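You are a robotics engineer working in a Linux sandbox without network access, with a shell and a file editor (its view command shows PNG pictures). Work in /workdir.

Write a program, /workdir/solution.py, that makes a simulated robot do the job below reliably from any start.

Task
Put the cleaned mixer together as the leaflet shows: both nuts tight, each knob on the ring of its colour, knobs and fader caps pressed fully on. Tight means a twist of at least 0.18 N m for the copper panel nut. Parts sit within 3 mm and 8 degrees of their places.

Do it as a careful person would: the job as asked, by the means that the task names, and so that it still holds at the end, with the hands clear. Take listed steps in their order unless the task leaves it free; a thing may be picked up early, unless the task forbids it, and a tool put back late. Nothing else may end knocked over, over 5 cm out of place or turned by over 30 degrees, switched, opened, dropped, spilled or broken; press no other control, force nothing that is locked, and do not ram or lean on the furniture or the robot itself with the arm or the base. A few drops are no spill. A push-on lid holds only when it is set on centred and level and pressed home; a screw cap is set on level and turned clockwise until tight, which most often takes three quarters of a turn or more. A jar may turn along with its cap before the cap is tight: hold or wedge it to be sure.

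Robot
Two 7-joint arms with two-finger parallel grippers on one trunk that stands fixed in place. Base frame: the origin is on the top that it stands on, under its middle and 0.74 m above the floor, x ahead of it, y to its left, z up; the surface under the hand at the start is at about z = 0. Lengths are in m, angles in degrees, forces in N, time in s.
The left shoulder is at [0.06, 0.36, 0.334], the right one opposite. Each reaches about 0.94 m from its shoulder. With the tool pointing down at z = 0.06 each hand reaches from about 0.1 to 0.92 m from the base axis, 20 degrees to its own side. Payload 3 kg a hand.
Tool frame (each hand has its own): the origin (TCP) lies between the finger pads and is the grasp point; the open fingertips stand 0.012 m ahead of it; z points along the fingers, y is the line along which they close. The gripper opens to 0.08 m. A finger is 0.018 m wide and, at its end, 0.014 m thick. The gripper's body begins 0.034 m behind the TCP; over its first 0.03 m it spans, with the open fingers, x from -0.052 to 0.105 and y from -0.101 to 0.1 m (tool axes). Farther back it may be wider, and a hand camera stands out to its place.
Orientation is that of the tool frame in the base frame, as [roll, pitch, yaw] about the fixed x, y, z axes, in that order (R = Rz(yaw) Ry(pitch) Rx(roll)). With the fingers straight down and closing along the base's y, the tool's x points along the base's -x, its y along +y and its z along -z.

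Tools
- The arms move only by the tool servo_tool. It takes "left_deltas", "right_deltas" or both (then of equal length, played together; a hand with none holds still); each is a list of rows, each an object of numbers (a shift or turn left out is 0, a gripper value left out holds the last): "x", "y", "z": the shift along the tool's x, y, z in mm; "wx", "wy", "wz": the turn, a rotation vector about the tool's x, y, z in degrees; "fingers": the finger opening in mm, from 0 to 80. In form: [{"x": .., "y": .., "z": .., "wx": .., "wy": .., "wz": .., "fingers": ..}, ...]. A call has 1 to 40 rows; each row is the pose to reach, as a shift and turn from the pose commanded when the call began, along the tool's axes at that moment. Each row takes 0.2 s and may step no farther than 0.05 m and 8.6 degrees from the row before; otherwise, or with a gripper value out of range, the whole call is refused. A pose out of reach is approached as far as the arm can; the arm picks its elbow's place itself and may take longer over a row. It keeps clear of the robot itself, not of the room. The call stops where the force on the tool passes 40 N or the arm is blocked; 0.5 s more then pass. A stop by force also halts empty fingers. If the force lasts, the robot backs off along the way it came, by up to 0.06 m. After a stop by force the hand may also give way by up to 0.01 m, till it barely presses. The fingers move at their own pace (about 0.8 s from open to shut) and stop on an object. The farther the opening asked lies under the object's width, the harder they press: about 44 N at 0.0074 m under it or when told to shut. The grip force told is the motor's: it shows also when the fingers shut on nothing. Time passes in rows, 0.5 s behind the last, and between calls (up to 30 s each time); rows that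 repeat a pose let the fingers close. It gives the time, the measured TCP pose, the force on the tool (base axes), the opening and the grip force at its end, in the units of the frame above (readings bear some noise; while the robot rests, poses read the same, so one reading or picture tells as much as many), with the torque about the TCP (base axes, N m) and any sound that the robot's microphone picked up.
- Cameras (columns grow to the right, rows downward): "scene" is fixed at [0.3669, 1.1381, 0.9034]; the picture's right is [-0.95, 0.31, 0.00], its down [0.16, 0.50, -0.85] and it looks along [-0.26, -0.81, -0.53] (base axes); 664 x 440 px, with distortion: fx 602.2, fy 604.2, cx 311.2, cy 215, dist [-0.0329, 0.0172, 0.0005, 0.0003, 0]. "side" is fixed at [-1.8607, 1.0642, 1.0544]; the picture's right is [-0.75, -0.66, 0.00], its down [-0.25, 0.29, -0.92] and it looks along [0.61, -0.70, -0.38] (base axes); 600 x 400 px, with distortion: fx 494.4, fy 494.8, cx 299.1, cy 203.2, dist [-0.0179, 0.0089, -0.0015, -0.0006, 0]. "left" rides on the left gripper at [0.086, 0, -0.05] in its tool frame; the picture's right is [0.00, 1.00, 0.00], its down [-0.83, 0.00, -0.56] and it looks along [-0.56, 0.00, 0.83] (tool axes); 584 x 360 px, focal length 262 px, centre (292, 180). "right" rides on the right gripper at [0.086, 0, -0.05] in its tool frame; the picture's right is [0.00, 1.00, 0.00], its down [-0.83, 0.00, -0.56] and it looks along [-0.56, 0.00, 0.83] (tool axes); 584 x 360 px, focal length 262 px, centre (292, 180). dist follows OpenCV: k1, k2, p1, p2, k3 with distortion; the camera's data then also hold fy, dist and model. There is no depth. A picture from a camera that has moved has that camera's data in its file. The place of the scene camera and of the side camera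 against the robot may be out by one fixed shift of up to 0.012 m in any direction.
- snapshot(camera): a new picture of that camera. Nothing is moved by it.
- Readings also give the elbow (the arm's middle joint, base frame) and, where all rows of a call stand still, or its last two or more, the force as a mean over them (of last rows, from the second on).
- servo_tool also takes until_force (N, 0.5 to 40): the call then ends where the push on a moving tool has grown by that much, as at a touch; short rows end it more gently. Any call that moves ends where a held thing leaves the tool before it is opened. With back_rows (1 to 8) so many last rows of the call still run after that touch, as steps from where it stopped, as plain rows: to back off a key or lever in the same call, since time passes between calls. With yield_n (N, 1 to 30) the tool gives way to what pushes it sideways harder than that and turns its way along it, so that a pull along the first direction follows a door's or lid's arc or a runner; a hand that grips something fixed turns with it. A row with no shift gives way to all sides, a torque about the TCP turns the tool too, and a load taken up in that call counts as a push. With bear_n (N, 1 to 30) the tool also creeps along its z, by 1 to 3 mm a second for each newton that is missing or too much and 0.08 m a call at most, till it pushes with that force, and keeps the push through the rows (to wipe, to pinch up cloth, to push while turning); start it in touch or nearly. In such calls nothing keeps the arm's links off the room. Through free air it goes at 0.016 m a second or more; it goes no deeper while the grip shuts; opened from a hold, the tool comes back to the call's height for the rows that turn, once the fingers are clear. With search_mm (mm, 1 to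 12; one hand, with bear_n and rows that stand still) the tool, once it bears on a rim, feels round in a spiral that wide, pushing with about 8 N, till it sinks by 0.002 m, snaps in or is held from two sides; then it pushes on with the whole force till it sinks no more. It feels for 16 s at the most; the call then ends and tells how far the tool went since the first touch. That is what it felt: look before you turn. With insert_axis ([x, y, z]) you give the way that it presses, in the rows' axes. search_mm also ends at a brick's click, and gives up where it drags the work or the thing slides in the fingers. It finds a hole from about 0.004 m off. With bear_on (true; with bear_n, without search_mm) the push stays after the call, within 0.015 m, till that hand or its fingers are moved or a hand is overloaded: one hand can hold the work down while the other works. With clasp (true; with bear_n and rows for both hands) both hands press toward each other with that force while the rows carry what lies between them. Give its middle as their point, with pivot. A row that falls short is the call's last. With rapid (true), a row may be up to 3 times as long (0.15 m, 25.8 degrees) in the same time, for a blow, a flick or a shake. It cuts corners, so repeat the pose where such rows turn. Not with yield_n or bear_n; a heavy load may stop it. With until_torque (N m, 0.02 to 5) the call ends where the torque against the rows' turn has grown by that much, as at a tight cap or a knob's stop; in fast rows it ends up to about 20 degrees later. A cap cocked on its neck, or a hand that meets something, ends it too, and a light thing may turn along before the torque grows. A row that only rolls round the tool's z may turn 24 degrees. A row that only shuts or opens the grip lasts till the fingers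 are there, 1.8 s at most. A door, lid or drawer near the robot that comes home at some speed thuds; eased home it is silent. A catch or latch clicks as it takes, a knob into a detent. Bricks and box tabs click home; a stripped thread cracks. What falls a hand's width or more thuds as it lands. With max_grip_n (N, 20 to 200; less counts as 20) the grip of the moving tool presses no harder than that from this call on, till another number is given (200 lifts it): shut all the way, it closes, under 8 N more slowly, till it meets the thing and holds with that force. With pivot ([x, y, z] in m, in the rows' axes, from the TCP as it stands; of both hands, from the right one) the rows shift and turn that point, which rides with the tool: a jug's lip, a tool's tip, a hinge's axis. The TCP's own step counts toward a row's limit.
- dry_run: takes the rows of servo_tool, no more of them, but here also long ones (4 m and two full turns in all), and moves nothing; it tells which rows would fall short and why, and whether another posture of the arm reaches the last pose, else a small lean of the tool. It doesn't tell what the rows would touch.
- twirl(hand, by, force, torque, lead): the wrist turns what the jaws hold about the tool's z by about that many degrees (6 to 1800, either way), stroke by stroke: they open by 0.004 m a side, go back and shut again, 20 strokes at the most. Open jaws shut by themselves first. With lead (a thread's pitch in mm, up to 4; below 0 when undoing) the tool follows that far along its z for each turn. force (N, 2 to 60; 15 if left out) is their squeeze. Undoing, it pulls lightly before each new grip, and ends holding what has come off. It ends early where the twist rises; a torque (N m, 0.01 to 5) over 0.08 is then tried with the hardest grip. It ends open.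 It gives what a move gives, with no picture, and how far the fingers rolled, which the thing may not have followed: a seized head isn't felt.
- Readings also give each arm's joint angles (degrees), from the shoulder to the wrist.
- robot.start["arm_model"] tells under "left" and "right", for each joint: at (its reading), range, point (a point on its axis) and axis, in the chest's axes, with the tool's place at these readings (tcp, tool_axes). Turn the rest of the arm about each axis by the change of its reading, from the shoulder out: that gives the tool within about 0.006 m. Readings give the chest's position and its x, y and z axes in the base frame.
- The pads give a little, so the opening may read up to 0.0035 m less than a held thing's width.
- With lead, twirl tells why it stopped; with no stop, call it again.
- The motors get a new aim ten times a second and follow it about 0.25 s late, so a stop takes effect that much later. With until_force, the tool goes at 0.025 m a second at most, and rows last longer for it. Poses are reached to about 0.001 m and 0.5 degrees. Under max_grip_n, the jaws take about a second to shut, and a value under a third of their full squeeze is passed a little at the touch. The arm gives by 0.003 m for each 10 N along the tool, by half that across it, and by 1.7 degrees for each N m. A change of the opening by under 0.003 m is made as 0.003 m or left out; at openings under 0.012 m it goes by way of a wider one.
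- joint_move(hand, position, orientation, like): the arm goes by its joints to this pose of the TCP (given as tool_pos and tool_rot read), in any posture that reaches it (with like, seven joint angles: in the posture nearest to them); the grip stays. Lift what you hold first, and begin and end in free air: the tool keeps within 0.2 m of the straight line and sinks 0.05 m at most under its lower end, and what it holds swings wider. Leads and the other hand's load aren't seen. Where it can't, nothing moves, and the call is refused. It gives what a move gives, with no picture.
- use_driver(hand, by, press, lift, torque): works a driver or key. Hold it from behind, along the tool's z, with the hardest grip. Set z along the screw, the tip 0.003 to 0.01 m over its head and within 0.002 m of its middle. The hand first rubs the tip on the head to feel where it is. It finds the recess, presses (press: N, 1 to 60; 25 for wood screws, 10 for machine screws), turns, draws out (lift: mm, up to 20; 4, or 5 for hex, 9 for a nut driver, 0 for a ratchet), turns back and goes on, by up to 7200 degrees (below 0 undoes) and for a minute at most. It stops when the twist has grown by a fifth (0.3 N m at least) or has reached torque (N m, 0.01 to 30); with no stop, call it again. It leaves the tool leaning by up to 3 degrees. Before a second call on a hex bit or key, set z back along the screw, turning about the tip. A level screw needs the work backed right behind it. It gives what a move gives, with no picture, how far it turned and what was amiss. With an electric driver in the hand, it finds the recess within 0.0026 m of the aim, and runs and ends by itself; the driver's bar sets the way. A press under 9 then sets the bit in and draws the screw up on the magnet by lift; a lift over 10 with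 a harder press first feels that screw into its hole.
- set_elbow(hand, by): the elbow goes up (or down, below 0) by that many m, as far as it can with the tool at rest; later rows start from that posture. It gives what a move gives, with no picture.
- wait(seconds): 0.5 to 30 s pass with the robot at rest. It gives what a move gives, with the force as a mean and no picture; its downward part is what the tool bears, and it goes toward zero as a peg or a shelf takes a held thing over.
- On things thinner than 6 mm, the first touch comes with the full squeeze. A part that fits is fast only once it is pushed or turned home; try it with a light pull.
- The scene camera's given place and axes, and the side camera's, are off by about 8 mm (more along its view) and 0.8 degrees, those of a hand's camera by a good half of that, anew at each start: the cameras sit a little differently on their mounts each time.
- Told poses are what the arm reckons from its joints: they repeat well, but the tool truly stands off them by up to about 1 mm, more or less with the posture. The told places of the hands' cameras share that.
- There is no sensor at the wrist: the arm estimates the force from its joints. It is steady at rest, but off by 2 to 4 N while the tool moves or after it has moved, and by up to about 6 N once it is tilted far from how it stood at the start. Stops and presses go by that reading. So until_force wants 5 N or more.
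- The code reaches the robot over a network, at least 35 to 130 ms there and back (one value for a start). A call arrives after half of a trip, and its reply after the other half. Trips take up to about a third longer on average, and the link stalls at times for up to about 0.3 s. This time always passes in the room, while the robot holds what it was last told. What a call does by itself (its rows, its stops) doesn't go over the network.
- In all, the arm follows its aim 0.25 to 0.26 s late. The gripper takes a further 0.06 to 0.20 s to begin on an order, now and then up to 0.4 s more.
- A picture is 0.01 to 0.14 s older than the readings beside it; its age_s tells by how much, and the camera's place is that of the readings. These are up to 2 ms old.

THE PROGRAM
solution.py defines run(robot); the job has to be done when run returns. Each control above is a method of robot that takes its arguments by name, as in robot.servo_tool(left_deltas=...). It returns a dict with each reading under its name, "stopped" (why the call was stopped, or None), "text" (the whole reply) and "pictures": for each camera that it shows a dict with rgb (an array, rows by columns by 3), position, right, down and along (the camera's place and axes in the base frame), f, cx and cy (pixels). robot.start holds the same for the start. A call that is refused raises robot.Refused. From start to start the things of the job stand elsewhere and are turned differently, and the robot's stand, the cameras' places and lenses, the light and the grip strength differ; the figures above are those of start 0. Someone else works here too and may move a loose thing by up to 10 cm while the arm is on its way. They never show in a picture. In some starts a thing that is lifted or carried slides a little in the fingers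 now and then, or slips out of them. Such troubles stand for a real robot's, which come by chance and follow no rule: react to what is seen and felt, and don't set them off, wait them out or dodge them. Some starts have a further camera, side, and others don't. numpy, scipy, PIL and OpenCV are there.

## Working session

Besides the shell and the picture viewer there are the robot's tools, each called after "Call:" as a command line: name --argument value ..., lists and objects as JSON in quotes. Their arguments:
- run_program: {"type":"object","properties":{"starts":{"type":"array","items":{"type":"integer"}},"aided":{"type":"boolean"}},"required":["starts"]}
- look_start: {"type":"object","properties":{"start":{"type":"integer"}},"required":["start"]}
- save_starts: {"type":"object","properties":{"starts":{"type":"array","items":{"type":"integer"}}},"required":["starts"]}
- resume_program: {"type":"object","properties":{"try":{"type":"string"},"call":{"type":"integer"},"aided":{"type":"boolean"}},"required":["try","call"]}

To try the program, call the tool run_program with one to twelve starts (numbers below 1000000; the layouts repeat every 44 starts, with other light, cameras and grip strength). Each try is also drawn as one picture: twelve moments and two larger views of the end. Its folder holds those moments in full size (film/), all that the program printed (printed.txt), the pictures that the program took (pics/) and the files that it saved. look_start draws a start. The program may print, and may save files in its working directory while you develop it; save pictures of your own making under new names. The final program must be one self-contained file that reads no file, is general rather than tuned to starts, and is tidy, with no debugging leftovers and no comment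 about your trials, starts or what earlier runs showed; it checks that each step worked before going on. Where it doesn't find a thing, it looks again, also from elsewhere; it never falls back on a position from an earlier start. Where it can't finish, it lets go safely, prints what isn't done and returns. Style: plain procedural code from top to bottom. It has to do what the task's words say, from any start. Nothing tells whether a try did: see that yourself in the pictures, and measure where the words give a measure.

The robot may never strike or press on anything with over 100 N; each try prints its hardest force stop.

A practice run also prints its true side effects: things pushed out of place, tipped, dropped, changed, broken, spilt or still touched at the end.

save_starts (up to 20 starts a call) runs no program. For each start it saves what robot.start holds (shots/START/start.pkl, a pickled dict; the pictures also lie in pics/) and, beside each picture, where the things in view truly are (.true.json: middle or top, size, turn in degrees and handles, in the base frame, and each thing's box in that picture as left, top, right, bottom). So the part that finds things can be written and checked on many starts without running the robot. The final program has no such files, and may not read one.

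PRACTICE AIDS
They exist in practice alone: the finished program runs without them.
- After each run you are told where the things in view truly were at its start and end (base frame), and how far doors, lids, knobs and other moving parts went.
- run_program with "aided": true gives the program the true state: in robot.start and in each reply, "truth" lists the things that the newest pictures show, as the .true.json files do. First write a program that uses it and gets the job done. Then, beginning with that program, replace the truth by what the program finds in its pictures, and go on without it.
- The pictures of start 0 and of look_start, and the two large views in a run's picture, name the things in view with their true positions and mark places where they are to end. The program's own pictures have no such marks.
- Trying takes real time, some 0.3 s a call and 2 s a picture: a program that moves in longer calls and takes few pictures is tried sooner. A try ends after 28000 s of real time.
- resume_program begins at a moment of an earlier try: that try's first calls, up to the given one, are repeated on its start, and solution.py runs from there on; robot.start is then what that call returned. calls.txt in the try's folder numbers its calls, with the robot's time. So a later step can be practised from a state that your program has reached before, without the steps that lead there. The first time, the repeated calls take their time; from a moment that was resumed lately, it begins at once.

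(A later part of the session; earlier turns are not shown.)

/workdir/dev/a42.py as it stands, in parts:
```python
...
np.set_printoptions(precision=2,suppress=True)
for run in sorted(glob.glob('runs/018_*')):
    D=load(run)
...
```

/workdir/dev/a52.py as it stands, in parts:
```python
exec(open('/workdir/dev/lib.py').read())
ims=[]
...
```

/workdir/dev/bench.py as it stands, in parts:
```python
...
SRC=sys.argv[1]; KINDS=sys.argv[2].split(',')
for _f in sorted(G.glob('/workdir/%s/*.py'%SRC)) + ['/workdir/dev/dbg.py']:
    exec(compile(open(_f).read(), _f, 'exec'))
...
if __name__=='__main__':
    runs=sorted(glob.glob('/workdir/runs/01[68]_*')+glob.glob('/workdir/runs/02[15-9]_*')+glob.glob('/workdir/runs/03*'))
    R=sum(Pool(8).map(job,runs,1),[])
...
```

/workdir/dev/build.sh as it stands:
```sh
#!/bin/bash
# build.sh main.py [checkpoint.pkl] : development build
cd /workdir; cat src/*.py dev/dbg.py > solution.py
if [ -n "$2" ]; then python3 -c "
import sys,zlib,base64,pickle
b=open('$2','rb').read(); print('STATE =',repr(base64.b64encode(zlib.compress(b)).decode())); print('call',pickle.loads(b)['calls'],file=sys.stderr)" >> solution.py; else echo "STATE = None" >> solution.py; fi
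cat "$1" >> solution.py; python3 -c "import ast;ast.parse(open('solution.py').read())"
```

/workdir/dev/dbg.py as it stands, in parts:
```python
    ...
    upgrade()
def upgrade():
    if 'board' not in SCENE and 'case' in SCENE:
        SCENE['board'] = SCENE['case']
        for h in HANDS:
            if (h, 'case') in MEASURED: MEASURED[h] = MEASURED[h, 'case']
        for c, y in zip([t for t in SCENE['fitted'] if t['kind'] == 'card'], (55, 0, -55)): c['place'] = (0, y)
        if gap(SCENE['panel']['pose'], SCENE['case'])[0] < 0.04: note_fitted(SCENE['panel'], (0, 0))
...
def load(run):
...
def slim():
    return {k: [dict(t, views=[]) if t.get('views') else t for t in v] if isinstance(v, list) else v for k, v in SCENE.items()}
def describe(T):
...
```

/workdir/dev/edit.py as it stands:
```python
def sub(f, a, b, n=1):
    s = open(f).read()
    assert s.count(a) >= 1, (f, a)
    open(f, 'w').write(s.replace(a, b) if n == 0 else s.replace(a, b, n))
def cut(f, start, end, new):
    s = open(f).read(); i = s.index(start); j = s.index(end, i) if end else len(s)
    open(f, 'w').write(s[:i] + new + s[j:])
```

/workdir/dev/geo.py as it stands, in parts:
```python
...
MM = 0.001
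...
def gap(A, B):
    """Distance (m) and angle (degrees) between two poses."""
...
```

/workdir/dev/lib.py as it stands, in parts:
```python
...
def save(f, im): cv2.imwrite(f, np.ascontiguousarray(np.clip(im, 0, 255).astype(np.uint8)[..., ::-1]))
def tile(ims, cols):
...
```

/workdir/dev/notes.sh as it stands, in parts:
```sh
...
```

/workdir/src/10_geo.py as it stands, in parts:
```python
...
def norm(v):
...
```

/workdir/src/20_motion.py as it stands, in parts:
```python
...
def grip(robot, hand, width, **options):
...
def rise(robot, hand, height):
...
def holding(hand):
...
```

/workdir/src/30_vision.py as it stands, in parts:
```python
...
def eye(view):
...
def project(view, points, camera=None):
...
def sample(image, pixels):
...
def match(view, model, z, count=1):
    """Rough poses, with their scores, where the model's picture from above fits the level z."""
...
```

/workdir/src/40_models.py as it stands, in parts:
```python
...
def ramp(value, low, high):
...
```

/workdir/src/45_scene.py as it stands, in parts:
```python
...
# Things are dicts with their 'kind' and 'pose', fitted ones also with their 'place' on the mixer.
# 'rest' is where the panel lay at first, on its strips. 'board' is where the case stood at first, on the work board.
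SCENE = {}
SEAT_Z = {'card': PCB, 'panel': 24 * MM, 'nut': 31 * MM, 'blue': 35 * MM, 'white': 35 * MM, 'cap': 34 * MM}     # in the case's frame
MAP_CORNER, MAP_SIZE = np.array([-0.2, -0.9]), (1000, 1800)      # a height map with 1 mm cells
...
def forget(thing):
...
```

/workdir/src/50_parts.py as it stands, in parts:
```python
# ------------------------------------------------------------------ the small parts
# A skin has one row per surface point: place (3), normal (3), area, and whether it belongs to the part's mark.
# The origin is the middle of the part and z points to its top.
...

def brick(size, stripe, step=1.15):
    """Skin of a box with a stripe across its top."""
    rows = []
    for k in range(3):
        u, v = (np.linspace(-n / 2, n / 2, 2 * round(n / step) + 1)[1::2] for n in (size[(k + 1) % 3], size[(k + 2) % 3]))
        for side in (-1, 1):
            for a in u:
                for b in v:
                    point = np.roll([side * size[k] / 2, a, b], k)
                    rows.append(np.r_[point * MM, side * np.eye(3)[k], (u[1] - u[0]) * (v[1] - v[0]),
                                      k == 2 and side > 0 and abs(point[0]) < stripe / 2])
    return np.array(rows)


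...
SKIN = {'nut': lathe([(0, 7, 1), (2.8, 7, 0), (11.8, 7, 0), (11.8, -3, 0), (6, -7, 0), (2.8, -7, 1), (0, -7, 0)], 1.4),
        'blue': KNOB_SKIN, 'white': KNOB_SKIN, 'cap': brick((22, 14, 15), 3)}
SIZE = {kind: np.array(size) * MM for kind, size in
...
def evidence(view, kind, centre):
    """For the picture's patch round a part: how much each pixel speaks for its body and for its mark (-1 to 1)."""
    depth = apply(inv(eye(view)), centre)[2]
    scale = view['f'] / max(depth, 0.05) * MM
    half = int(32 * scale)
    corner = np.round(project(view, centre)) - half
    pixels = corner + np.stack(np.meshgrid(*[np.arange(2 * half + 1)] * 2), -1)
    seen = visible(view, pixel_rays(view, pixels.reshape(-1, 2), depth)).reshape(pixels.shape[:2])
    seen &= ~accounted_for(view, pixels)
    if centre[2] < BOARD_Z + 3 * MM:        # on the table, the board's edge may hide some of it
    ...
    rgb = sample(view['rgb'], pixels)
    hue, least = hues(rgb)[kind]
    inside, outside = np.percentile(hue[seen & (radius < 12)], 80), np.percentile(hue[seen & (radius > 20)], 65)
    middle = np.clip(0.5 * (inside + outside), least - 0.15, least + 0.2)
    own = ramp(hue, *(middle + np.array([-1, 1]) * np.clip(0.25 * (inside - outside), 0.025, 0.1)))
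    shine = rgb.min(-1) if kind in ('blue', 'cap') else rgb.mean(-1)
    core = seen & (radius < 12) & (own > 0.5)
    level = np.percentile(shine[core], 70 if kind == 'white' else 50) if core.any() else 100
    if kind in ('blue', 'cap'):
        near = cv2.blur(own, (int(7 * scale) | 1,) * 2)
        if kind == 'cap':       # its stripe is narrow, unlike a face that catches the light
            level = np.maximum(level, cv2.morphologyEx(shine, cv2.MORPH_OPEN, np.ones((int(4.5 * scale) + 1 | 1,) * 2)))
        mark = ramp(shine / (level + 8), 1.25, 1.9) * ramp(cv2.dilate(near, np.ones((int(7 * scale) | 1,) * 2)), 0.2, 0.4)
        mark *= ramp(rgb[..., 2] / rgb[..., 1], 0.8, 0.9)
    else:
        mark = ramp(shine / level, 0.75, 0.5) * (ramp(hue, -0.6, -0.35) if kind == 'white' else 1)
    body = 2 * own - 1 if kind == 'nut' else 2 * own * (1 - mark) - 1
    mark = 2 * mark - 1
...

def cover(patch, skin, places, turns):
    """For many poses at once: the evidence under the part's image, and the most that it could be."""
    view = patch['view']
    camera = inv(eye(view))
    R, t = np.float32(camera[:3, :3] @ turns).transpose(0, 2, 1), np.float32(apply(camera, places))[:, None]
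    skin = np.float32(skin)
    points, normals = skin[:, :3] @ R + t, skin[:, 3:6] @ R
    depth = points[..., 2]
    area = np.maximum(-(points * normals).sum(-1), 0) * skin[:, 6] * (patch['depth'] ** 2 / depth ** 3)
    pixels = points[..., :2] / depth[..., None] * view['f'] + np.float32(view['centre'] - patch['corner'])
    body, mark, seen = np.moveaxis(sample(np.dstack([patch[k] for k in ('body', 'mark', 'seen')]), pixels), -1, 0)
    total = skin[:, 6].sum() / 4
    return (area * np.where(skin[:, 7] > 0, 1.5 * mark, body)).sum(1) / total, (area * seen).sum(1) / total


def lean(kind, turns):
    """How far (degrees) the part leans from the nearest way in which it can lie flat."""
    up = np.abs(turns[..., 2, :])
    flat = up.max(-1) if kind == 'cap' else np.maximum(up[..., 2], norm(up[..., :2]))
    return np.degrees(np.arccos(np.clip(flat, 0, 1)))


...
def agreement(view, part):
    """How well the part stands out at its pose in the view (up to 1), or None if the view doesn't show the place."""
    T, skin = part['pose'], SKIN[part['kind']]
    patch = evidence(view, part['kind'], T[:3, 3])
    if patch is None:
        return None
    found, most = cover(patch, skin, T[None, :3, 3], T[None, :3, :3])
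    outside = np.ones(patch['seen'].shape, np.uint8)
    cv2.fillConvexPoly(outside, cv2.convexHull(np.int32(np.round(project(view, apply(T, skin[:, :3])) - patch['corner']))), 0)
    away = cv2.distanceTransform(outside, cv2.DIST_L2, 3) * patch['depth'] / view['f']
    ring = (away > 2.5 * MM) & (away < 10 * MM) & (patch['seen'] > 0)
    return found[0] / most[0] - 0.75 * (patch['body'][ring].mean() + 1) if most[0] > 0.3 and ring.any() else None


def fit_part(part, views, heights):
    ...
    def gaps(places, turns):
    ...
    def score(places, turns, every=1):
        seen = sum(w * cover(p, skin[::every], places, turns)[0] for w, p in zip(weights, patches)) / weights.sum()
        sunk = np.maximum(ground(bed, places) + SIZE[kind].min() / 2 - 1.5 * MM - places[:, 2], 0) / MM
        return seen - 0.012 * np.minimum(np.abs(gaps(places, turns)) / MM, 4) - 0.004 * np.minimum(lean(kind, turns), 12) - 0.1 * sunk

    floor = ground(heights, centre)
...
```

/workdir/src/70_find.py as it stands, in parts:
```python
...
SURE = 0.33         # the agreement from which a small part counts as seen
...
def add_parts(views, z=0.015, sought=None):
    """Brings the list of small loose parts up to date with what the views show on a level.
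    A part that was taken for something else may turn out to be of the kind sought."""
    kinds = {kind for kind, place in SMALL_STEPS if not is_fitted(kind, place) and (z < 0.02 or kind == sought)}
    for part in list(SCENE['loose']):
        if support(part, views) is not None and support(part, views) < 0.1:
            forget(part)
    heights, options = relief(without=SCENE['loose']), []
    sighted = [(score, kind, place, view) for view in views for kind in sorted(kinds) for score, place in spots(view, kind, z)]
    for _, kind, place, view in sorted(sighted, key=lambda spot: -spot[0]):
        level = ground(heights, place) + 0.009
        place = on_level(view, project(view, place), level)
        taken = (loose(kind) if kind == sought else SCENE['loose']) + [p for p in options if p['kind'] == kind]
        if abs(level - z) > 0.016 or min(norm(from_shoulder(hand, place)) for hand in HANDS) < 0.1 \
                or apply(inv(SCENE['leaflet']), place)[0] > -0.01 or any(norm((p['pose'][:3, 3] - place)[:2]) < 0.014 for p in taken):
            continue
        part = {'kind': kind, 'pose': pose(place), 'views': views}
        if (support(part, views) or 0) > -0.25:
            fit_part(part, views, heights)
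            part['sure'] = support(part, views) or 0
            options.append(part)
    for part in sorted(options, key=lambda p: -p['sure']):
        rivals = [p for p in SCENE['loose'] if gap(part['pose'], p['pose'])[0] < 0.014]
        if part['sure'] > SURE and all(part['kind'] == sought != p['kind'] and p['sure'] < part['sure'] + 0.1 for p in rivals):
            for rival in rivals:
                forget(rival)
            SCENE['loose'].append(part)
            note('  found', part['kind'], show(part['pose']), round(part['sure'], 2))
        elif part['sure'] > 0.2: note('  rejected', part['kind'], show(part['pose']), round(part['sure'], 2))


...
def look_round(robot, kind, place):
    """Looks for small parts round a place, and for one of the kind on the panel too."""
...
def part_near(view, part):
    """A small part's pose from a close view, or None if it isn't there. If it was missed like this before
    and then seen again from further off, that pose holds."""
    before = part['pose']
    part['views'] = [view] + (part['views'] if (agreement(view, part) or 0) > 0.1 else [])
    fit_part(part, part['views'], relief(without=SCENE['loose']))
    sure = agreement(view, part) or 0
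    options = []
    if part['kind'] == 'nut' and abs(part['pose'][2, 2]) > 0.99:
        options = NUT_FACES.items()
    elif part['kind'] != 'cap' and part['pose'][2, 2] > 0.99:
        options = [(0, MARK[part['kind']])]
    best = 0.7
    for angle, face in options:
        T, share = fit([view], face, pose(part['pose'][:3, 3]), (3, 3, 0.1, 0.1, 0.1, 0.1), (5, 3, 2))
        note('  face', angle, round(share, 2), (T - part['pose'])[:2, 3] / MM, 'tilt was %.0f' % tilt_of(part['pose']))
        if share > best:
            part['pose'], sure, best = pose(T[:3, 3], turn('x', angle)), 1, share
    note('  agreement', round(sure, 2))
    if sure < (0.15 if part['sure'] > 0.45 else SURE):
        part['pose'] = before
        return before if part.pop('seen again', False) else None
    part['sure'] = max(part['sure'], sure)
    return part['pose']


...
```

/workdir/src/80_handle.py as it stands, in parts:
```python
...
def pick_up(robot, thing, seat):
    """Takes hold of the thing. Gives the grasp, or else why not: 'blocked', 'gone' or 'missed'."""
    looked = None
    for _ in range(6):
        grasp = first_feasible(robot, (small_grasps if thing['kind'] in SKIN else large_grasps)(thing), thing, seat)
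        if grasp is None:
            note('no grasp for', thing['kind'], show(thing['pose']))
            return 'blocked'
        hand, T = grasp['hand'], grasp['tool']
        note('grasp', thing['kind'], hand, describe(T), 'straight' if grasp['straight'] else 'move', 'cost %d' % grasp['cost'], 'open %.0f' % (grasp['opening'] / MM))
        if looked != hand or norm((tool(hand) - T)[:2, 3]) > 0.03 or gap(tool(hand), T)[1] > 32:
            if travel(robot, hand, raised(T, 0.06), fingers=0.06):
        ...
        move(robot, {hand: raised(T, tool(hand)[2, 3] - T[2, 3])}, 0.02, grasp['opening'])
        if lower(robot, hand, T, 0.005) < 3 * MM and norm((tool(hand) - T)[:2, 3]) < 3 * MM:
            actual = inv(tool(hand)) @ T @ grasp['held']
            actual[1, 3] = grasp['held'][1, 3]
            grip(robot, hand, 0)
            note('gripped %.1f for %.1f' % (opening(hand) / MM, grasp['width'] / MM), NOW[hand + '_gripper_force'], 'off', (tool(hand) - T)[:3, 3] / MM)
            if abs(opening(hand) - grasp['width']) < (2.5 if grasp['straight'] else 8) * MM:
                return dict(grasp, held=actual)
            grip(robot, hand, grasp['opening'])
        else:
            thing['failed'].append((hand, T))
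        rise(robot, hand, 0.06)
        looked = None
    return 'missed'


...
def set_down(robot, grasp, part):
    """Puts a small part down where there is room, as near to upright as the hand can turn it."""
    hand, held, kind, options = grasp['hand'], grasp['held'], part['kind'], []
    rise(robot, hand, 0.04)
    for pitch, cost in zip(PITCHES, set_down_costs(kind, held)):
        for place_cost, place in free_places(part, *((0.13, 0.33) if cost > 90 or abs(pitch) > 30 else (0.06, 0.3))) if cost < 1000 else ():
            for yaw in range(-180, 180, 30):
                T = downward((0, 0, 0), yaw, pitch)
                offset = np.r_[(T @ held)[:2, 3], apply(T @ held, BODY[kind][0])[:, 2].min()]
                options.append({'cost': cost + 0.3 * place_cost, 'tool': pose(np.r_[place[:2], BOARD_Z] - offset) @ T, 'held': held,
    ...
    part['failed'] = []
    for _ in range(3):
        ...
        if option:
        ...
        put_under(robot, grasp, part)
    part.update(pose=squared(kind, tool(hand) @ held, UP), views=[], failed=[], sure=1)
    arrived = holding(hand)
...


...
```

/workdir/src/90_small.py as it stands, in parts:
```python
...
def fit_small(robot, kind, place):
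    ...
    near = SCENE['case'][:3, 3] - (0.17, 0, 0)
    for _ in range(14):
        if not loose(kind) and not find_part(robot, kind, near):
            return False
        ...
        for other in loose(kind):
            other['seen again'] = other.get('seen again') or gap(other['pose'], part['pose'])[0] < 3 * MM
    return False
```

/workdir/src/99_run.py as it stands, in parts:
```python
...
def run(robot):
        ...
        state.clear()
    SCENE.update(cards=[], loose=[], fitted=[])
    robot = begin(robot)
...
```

View /tmp/a.png

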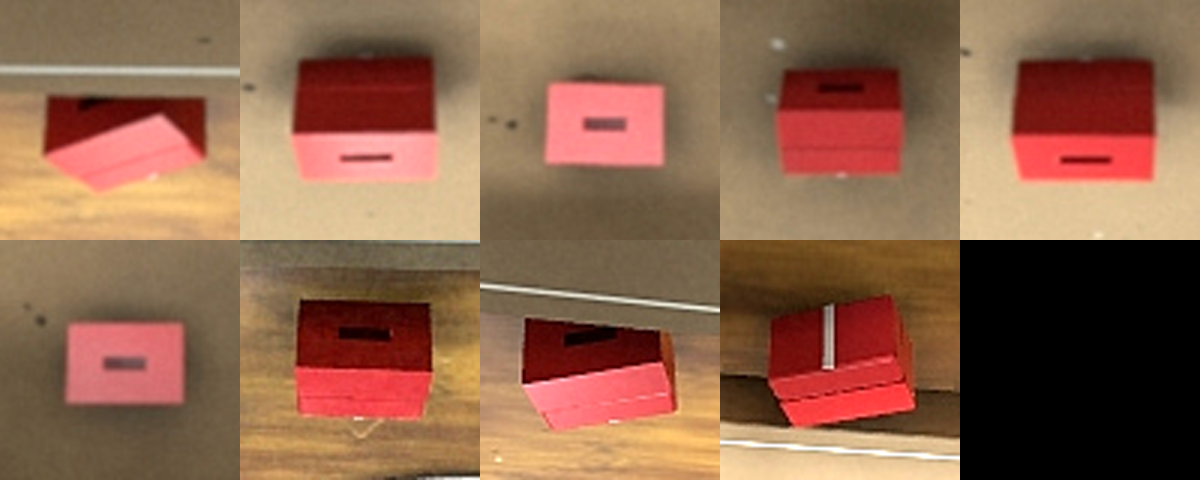

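```bash
cd /workdir; cat > dev/a53.py <<'E'
exec(open('/workdir/dev/lib.py').read())
ims=[]
for run in sorted(glob.glob('runs/018_*')+glob.glob('runs/02[16]_*')):
    try: D=load(run)
    except Exception: continue
    n=0
    for v in D['views']:
        if v['tag'] not in ('blue','white') or v['opening']<0.05: continue
        ts=[t for t in v['truth'] if v['tag']+' knob' in t['name'] and norm(np.array(t['centre'])-v['tool'][:3,3])<0.09 and t['tilt']>20]
        for t in ts[:1]:
            if n>=4: continue
            n+=1
            u=np.int32(project(v,np.array(t['centre'])))
            im=cv2.resize(np.clip(v['raw'][max(0,u[1]-30):u[1]+30,u[0]-30:u[0]+30]*1.3,0,255),None,fx=2.5,fy=2.5,interpolation=cv2.INTER_CUBIC)
            im=np.ascontiguousarray(np.clip(im,0,255).astype(np.uint8)); cv2.putText(im,'%s %d'%(run[5:].replace('start',''),t['tilt']),(2,12),0,0.4,(255,255,0))
            ims.append(im)
print(len(ims))
save('/tmp/a.png',tile(ims[:24],8))
E
python3 dev/a53.py
```

```text
24
```

View /tmp/a.png

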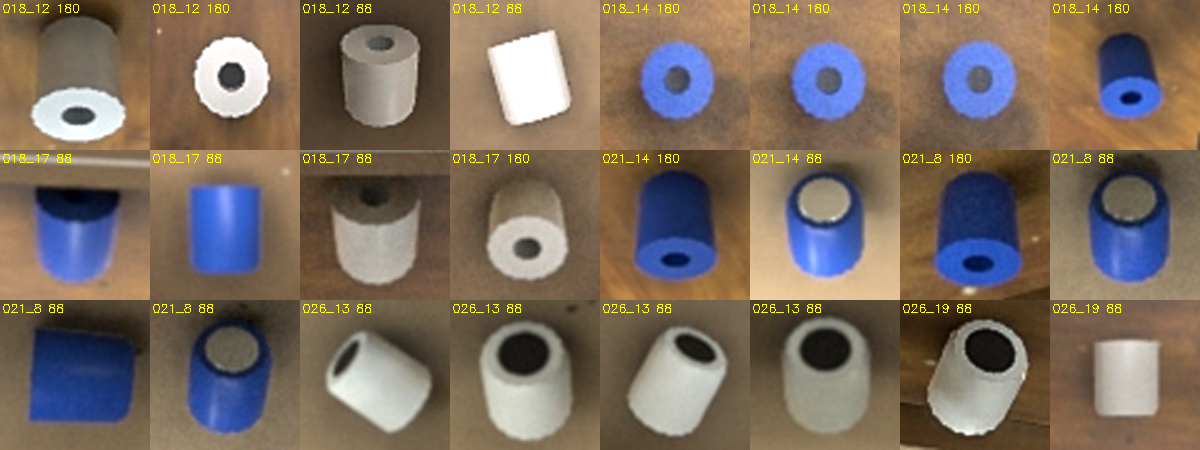

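```bash
cd /workdir; python3 - <<'E'
exec(open('/workdir/dev/edit.py').read())
f='/workdir/src/50_parts.py'
sub(f,"area, and whether it belongs to the part's mark.","area, and what it shows: 0 body, 1 mark, 2 slot.")
cut(f,"def brick(","NAMES =",'''def brick(size, step=1.15):
    """Skin of a box with a stripe across its top and a slot in its bottom."""
    rows = []
    for k in range(3):
        u, v = (np.linspace(-n / 2, n / 2, 2 * round(n / step) + 1)[1::2] for n in (size[(k + 1) % 3], size[(k + 2) % 3]))
        for side in (-1, 1):
            for a in u:
                for b in v:
                    shows = 0 if k < 2 else abs(a) < 1.5 if side > 0 else 2 * (abs(a) < 4 and abs(b) < 1.3)
                    rows.append(np.r_[np.roll([side * size[k] / 2, a, b], k) * MM, side * np.eye(3)[k], (u[1] - u[0]) * (v[1] - v[0]), shows])
    return np.array(rows)


''')
sub(f,"brick((22, 14, 15), 3)","brick((22, 14, 15))")
cut(f,"    if kind in ('blue', 'cap'):\n        near","def cover(",'''    slot = np.zeros_like(own)
    if kind in ('blue', 'cap'):
        wide, narrow = np.ones((int(7 * scale) | 1,) * 2), np.ones((int(4.5 * scale) + 1 | 1,) * 2)
        near = cv2.blur(own, wide.shape)
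        if kind == 'cap':       # its stripe and slot are narrow, unlike a face in the light or in the shade
            level = np.maximum(level, cv2.morphologyEx(shine, cv2.MORPH_OPEN, narrow))
            slot = ramp(rgb[..., 0] / (cv2.morphologyEx(rgb[..., 0], cv2.MORPH_CLOSE, narrow) + 1), 0.85, 0.65) * ramp(near, 0.5, 0.6)
        mark = ramp(shine / (level + 8), 1.25, 1.9) * ramp(cv2.dilate(near, wide), 0.2, 0.4) * ramp(rgb[..., 2] / rgb[..., 1], 0.8, 0.9)
    else:
        mark = ramp(shine / level, 0.75, 0.5) * (ramp(hue, -0.6, -0.35) if kind == 'white' else 1)
    body = own if kind == 'nut' else own * (1 - mark) * (1 - slot)
    maps = np.dstack([2 * body - 1, 3 * mark - 1.5, 3 * slot - 1, np.ones_like(own)]) * seen[..., None]
    return {'corner': corner, 'maps': np.float32(maps), 'seen': seen, 'depth': depth, 'view': view}


''')
sub(f,'''speaks for its body and for its mark (-1 to 1)."""''','''speaks for its body, its mark and its slot, and whether it counts."""''')
cut(f,"    body, mark, seen = np.moveaxis","\n\ndef lean(",'''    values, total = sample(patch['maps'], pixels), skin[:, 6].sum() / 4
    return (area * values[:, np.arange(len(skin)), np.int32(skin[:, 7])]).sum(1) / total, (area * values[..., 3]).sum(1) / total
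''')
sub(f,"& (patch['seen'] > 0)","& patch['seen']")
sub(f,"patch['body'][ring].mean()","patch['maps'][ring, 0].mean()")
sub(f,"""        return seen - 0.012 * np.minimum(np.abs(gaps(places, turns)) / MM, 4) - 0.004 * np.minimum(lean(kind, turns), 12) - 0.1 * sunk
""","""        as_left = part.get('handled', False) * (turns[..., 2] @ part['pose'][:3, 2] > 0.7)
        afloat = np.minimum(np.abs(gaps(places, turns)) / MM, 4)
        return seen + 0.03 * as_left - 0.012 * afloat - 0.1 * sunk - 0.004 * np.minimum(lean(kind, turns), 12)
""")
f='/workdir/src/80_handle.py'
sub(f,"views=[], failed=[], sure=1)","views=[], failed=[], sure=1, handled=True)")
sub(f,"""            grip(robot, hand, grasp['opening'])
        else:
            thing['failed'].append((hand, T))
        rise(robot, hand, 0.06)
        looked = None
""","""            empties += not holding(hand)
            grip(robot, hand, grasp['opening'])
        else:
            thing['failed'].append((hand, T))
        rise(robot, hand, 0.06)
        if empties > (thing.get('sure', 1) > 0.6):
            return 'gone'
        looked = None
""")
sub(f,"    looked = None\n    for _ in range(6):","    looked, empties = None, 0\n    for _ in range(6):")
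f='/workdir/src/90_small.py'
sub(f,"for _ in range(14):\n        if not loose","for _ in range(24):\n        if not loose")
E
grep -n "def ramp" -A3 src/40_models.py; dev/notes.sh 026_start11 200 220 170 | grep "agreement\|face"
sed -i 's/runs\/01\[68\]_\*/runs\/018_start3/; s/runs\/02\[15-9\]_\*/runs\/02[16-9]_*/; s/Pool(8)/Pool(2)/; s/bad\[:8\]/bad[:14]/' dev/bench.py; time python3 dev/bench.py src cap
```

```text
13:def ramp(value, low, high):
14-    return np.clip((value - low) / (high - low), 0, 1)
15-
16-
[ 403.1 #200] face 0 1.0 [0.42 0.02] tilt was 0
[ 403.1 #200] face 180 0.44 [-0.05 0.02] tilt was 0
[ 403.1 #200] agreement 1
[ 412.7 #208] agreement 0.44
[ 424.0 #217] agreement 0.47
far cap 57 median err 0.60 sure 0.77 bad 0
near cap 111 median err 0.80 sure 0.91 bad 0
real	1m19.127s
user	2m30.822s
sys	0m2.961s
```

```bash
cd /workdir; python3 - <<'E'
import glob,pickle,re,numpy as np,collections
T={'nut': 'panel nut', 'blue': 'blue knob', 'white': 'white knob', 'cap': 'fader cap'}
real=collections.defaultdict(list); ghost=collections.defaultdict(list)
for run in sorted(glob.glob('runs/02[16]_*')):
    V=pickle.load(open(run+'/log.pkl','rb'))['views']
    for f in sorted(glob.glob(run+'/log_*.pkl')): V+=pickle.load(open(f,'rb'))
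    for l in open(run+'/notes.txt'):
        m=re.match(r'\[ *[\d.]+ #(\d+)\] +(found|rejected) (\w+) \(([-\d.]+) ([-\d.]+) ([-\d.]+) .*\) ([\d.]+)',l)
        if not m: continue
        c=int(m[1]); p=np.array([float(m[k]) for k in (4,5,6)])/1000
        ts=[t for v in V if c-16<=v['call']<=c for t in v['truth'] if T[m[3]] in t['name']]
        ok=any(np.linalg.norm(np.array(t['centre'])[:2]-p[:2])<0.014 for t in ts)
        if m[2]=='found' or not ok: (real if ok else ghost)[m[3]].append(float(m[7]) if ok else (float(m[7]),m[2][0],run[9:]))
for k in T: print(k,len(real[k]),sorted(real[k])[:8],'ghost',sorted(ghost[k],reverse=True)[:6])
E
dev/notes.sh 026_start18 37 150 170 | grep "down to\|seated\|lost\|no grasp\|travel\|grasp\|in hand\|measured" | cut -c1-150 | head -30
```

```text
nut 42 [0.39, 0.4, 0.41, 0.45, 0.51, 0.51, 0.55, 0.61] ghost [(0.42, 'f', 'start2'), (0.38, 'f', 'start18'), (0.38, 'f', 'start14'), (0.37, 'f', 'start18'), (0.36, 'f', 'start9'), (0.36, 'f', 'start9')]
blue 56 [0.71, 0.71, 0.72, 0.74, 0.74, 0.74, 0.75, 0.75] ghost [(0.49, 'f', 'start18')]
white 54 [0.38, 0.4, 0.45, 0.47, 0.49, 0.49, 0.49, 0.5] ghost [(0.45, 'f', 'start7'), (0.45, 'f', 'start0'), (0.4, 'f', 'start10')]
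cap 60 [0.65, 0.67, 0.68, 0.69, 0.7, 0.7, 0.71, 0.71] ghost []
[ 70.1 #37] measured right (365.3 -49.5 30.3 | yaw -0.1 tilt 0.1) (365.1 -49.2 29.8 | yaw -0.1 tilt 0.0) [1. 1.]
[ 70.1 #38] grasp card right (374 -219 29.4 yaw 0 pitch 1) straight cost 0 open 30
[ 76.9 #41] grasp card right (374 -220 28.7 yaw -0 pitch -0) straight cost 0 open 30
[ 84.9 #46] in hand [-0.38 0.01 -0.32 -0.01 0.03 -0.01] 0.97 TRUE-est [-0.4 -0. 0.6] tilt 0/0 dyaw 0
[ 88.7 #49] in hand [ 0.31 -0.31 0.6 0.25 0.07 0.06] 0.98 TRUE-est [-0.4 -0.2 0.2] tilt 0/0 dyaw 0
[ 91.8 #52] in hand [-0.28 0.52 -0.13 -0.59 0. -0.12] 0.98 TRUE-est [-0.7 -0.6 -0.6] tilt 1/0 dyaw 0
[ 100.0 #56] down to 0.2
[ 104.3 #60] seated? card (365.3 6.0 32.4 | yaw -0.1 tilt 0.4) seat (365.3 5.6 31.7 | yaw -0.1 tilt 0.1) 0.94 worst 1.3 TRUE-est [-0.4 -1. -0.9] tilt 
[ 112.6 #64] grasp card left (301 -341 29.4 yaw -176 pitch 1) straight cost 0 open 30
[ 121.4 #68] grasp card left (300 -341 29.3 yaw -176 pitch 0) straight cost 0 open 30
[ 129.4 #73] in hand [ 0.3 -0.35 -0.32 -0.33 0.1 -0.06] 0.98 TRUE-est [ 0.3 -0.6 -0.7] tilt 0/0 dyaw -0
[ 130.7 #74] travel stopped left row 2 : the held thing left the tool (300.3 -340.7 79.2 | yaw 4.0 tilt 179.6) goal (367.7 -49.5 72.4 | yaw -180.0 til
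[ 147.5 #84] measured left (364.7 -49.2 30.3 | yaw 0.0 tilt 0.1) (364.9 -49.6 30.6 | yaw -0.0 tilt 0.1) [0.99 0.97]
[ 149.0 #86] seated? card (365.2 5.5 32.5 | yaw 0.1 tilt 0.2) seat (364.8 5.6 32.1 | yaw -0.0 tilt 0.0) 0.96 worst 0.8 TRUE-est [-0.2 -0.5 -1. ] tilt 
[ 169.8 #96] grasp card left (299 -343 29.1 yaw -177 pitch 1) straight cost 0 open 30
[ 178.7 #100] grasp card left (299 -343 29.5 yaw -177 pitch 0) straight cost 0 open 30
[ 186.7 #105] in hand [ 0.38 -0.21 -0.25 -0.22 -0.03 -0.17] 0.98 TRUE-est [-0.5 -0.7 -0.4] tilt 0/0 dyaw -0
[ 194.3 #109] in hand [ 0.19 0.09 -2.58 0.16 -1.98 0.24] 0.97 TRUE-est [-0.3 0.1 -0.4] tilt 2/2 dyaw 0
[ 197.0 #112] in hand [-0.06 0.19 0.55 0.33 -0.28 0.01] 0.94 TRUE-est [-0.6 0.1 -0.7] tilt 0/0 dyaw 0
[ 205.1 #116] down to 0.6
[ 209.2 #120] seated? card (365.3 -49.4 32.4 | yaw 0.0 tilt 0.0) seat (364.8 -49.4 32.0 | yaw -0.0 tilt 0.0) 0.96 worst 0.6 TRUE-est [-0.3 -0.6 -0.9] 
[ 220.8 #126] grasp card right (338 -420 28.6 yaw -11 pitch 0) straight cost 9 open 30
[ 225.6 #129] grasp card right (338 -420 28.5 yaw -11 pitch -0) straight cost 9 open 30
[ 233.2 #134] in hand [ 0.11 0.08 0.01 0.36 0.08 -0.03] 1.0 TRUE-est [-0.4 -0. 0.3] tilt 0/0 dyaw -0
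[ 241.7 #138] in hand [-0.34 -0.01 -0.14 0.21 -0.07 0.09] 0.56 TRUE-est [ 0.3 -0.8 0.2] tilt 1/0 dyaw 0
[ 245.0 #141] in hand [-0.07 0.28 0.02 0.07 -0.04 -0.27] 0.66 TRUE-est [-0. -0.8 -0.1] tilt 1/0 dyaw 0
[ 253.8 #145] down to -0.2
[ 263.2 #150] seated? card (365.0 -103.8 32.2 | yaw 0.4 tilt 0.5) seat (364.9 -103.9 31.8 | yaw -0.2 tilt 0.0) 0.96 worst 1.3 TRUE-est [-0.1 -0.2 -0.7
```

```bash
cd /workdir; python3 - <<'E'
exec(open('/workdir/dev/edit.py').read())
f='/workdir/src/80_handle.py'
sub(f,"""            empties += not holding(hand)
            grip(robot, hand, grasp['opening'])
        else:
            thing['failed'].append((hand, T))
        rise(robot, hand, 0.06)
        if empties > (thing.get('sure', 1) > 0.6):
            return 'gone'
""","""            empty = not holding(hand)
            grip(robot, hand, grasp['opening'])
        else:
            thing['failed'].append((hand, T))
        rise(robot, hand, 0.06)
        if empty:
            return 'gone'
""")
sub(f,"looked, empties = None, 0","looked, empty = None, False")
f='/workdir/src/70_find.py'
sub(f,"return before if part.pop('seen again', False) else None","return before if part.get('seen again') and part['sure'] > 0.5 else None")
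sub(f,"and then seen again from further off, that pose holds.","and then plainly seen again from further off, that pose holds.")
sub(f,"""        if part['sure'] > SURE and all(""","""        haunted = any(gap(part['pose'], ghost)[0] < 0.012 for ghost in SCENE['ghosts'])
        if part['sure'] > (0.6 if haunted else SURE) and all(""")
f='/workdir/src/90_small.py'
sub(f,"""        forget(part)
        look_round(robot, kind, near)
""","""        if grasp == 'gone' and part.get('seen again'):
            SCENE['ghosts'].append(part['pose'])
        forget(part)
        look_round(robot, kind, near)
""")
sub(f,"gap(other['pose'], part['pose'])[0] < 3 * MM","gap(other['pose'], part['pose'])[0] < 8 * MM")
sub('/workdir/src/99_run.py',"SCENE.update(cards=[], loose=[], fitted=[])","SCENE.update(cards=[], loose=[], fitted=[], ghosts=[])")
sub('/workdir/src/45_scene.py',"on the work board.\n","on the work board.\n# 'ghosts' are poses where a part seemed to lie twice, and there was none.\n")
sub('/workdir/dev/dbg.py',"def upgrade():\n","def upgrade():\n    SCENE.setdefault('ghosts', [])\n")
sub('/workdir/dev/dbg.py',"[dict(t, views=[]) if t.get('views') else t for t in v]","[dict(t, views=[]) if isinstance(t, dict) and t.get('views') else t for t in v]")
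E
dev/build.sh dev/empty.py runs/026_start13/cp_step10.pkl
```

```text
call 462
```

Call:
resume_program --try "026_start13" --call 462 --aided true

```text
start 13: the program ran to its end; ended at 1085 s after 53 calls; force stops 0; side effects: none; picture: runs/027_start13/film.png
truly, at the start (base frame, m): channel card middle [0.42, -0.17, 0.031], turned -90.0 degrees; channel card middle [0.514, -0.317, 0.031], turned -114.0 degrees; channel card middle [0.324, -0.401, 0.031], turned -168.0 degrees; mixer panel middle [0.41, 0.26, 0.04], turned -90.0 degrees; copper panel nut middle [0.273, 0.077, 0.019], turned -124.0 degrees; copper panel nut middle [0.165, 0.016, 0.007], turned -86.0 degrees; blue knob middle [0.244, -0.08, 0.021], turned 57.0 degrees; white knob middle [0.17, -0.11, 0.009], turned -118.0 degrees; fader cap middle [0.197, -0.196, 0.007], turned 86.0 degrees; blue knob middle [0.223, -0.234, 0.021], turned 118.0 degrees; white knob middle [0.177, 0.176, 0.009], turned -22.0 degrees; fader cap middle [0.221, -0.035, 0.02], turned 97.0 degrees; blue knob middle [0.24, 0.02, 0.021], turned -124.0 degrees; white knob middle [0.188, 0.125, 0.009], turned -110.0 degrees; fader cap middle [0.241, -0.131, 0.02], turned -15.0 degrees; mixer leaflet middle [0.65, -0.012, 0.133], turned -90.0 degrees
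truly, at the end (base frame, m): channel card middle [0.417, 0.055, 0.049], turned -91.0 degrees; channel card middle [0.416, 0.0, 0.049], turned -91.0 degrees; channel card middle [0.414, -0.055, 0.049], turned -91.0 degrees; mixer panel middle [0.415, 0.0, 0.068], turned -91.0 degrees; copper panel nut middle [0.483, 0.09, 0.062], turned -130.0 degrees; copper panel nut middle [0.48, -0.092, 0.062], turned -135.0 degrees; blue knob middle [0.454, 0.0, 0.065], turned 41.0 degrees; white knob middle [0.417, -0.055, 0.065], turned -70.0 degrees; fader cap middle [0.377, 0.056, 0.064], turned -91.0 degrees; blue knob middle [0.455, 0.055, 0.065], turned -138.0 degrees; white knob middle [0.42, 0.055, 0.065], turned -53.0 degrees; fader cap middle [0.374, -0.054, 0.064], turned 89.0 degrees; blue knob middle [0.452, -0.055, 0.065], turned -141.0 degrees; white knob middle [0.419, 0.0, 0.065], turned -99.0 degrees; fader cap middle [0.376, 0.0, 0.064], turned 89.0 degrees; work shorts middle [0.228, -0.82, 0.003], its own corners (two of the hem, then the upper outer ends) [[-0.01, -0.503, 0.006], [-0.01, -1.137, 0.006], [0.47, -1.018, 0.007], [0.469, -0.625, 0.011]], the middle of its top edge [0.47, -0.82, 0.002], 100% lying open
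The mixer is put together.
```

```bash
cd /workdir; dev/build.sh dev/empty.py; cat > dev/sum.sh <<'E'
#!/bin/bash
# sum.sh prefix : one line per run with the troubles
for r in /workdir/runs/$1_*; do n=$r/notes.txt; echo "$(basename $r) lost $(grep -c ' lost ' $n) slips $(grep -c 'travel stopped.*left the tool' $n) stops $(grep 'travel stopped\|parking stopped' $n | grep -vc 'left the tool') nograsp $(grep -c 'no grasp' $n) setdown $(grep -c 'set down' $n) dry $(grep -c 'dry run fails' $n) jm $(grep -c ' joint_move' $n) probes $(grep 'rests at' $n | grep -vc '\[0. 0.\]') tip $(grep -c fingertip $n) limit $(grep -c 'its limit' $n) leant $(grep -c 'leant\|blocked' $n) tight $(grep -o 'round [0-9]*' $n | cut -c7- | tr '\n' ,) $(grep -o 'END.*' $n)"; done
E
chmod +x dev/sum.sh; dev/sum.sh 026
```

```text
026_start1 lost 0 slips 0 stops 0 nograsp 0 setdown 2 dry 0 jm 7 probes 1 tip 0 limit 0 leant 0 tight 6,6, END [] []
026_start11 lost 4 slips 1 stops 1 nograsp 0 setdown 7 dry 10 jm 11 probes 0 tip 0 limit 0 leant 3 tight 6,6, END [] []
026_start13 lost 0 slips 0 stops 0 nograsp 0 setdown 18 dry 0 jm 10 probes 1 tip 0 limit 0 leant 0 tight 6,6, END ['the fader cap at (-40, 55) mm is not on'] []
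026_start16 lost 0 slips 0 stops 0 nograsp 0 setdown 3 dry 0 jm 8 probes 0 tip 0 limit 0 leant 0 tight 6,7, END [] []
026_start18 lost 4 slips 2 stops 4 nograsp 0 setdown 2 dry 0 jm 17 probes 6 tip 0 limit 0 leant 0 tight 6,6, END [] []
026_start19 lost 0 slips 0 stops 1 nograsp 0 setdown 3 dry 1 jm 9 probes 0 tip 0 limit 0 leant 2 tight 6,6, END [] []
026_start2 lost 1 slips 0 stops 1 nograsp 0 setdown 3 dry 1 jm 13 probes 1 tip 0 limit 0 leant 0 tight 6,6, END [] []
026_start9 lost 0 slips 0 stops 0 nograsp 0 setdown 1 dry 0 jm 8 probes 3 tip 0 limit 0 leant 0 tight 6,6, END [] []
```

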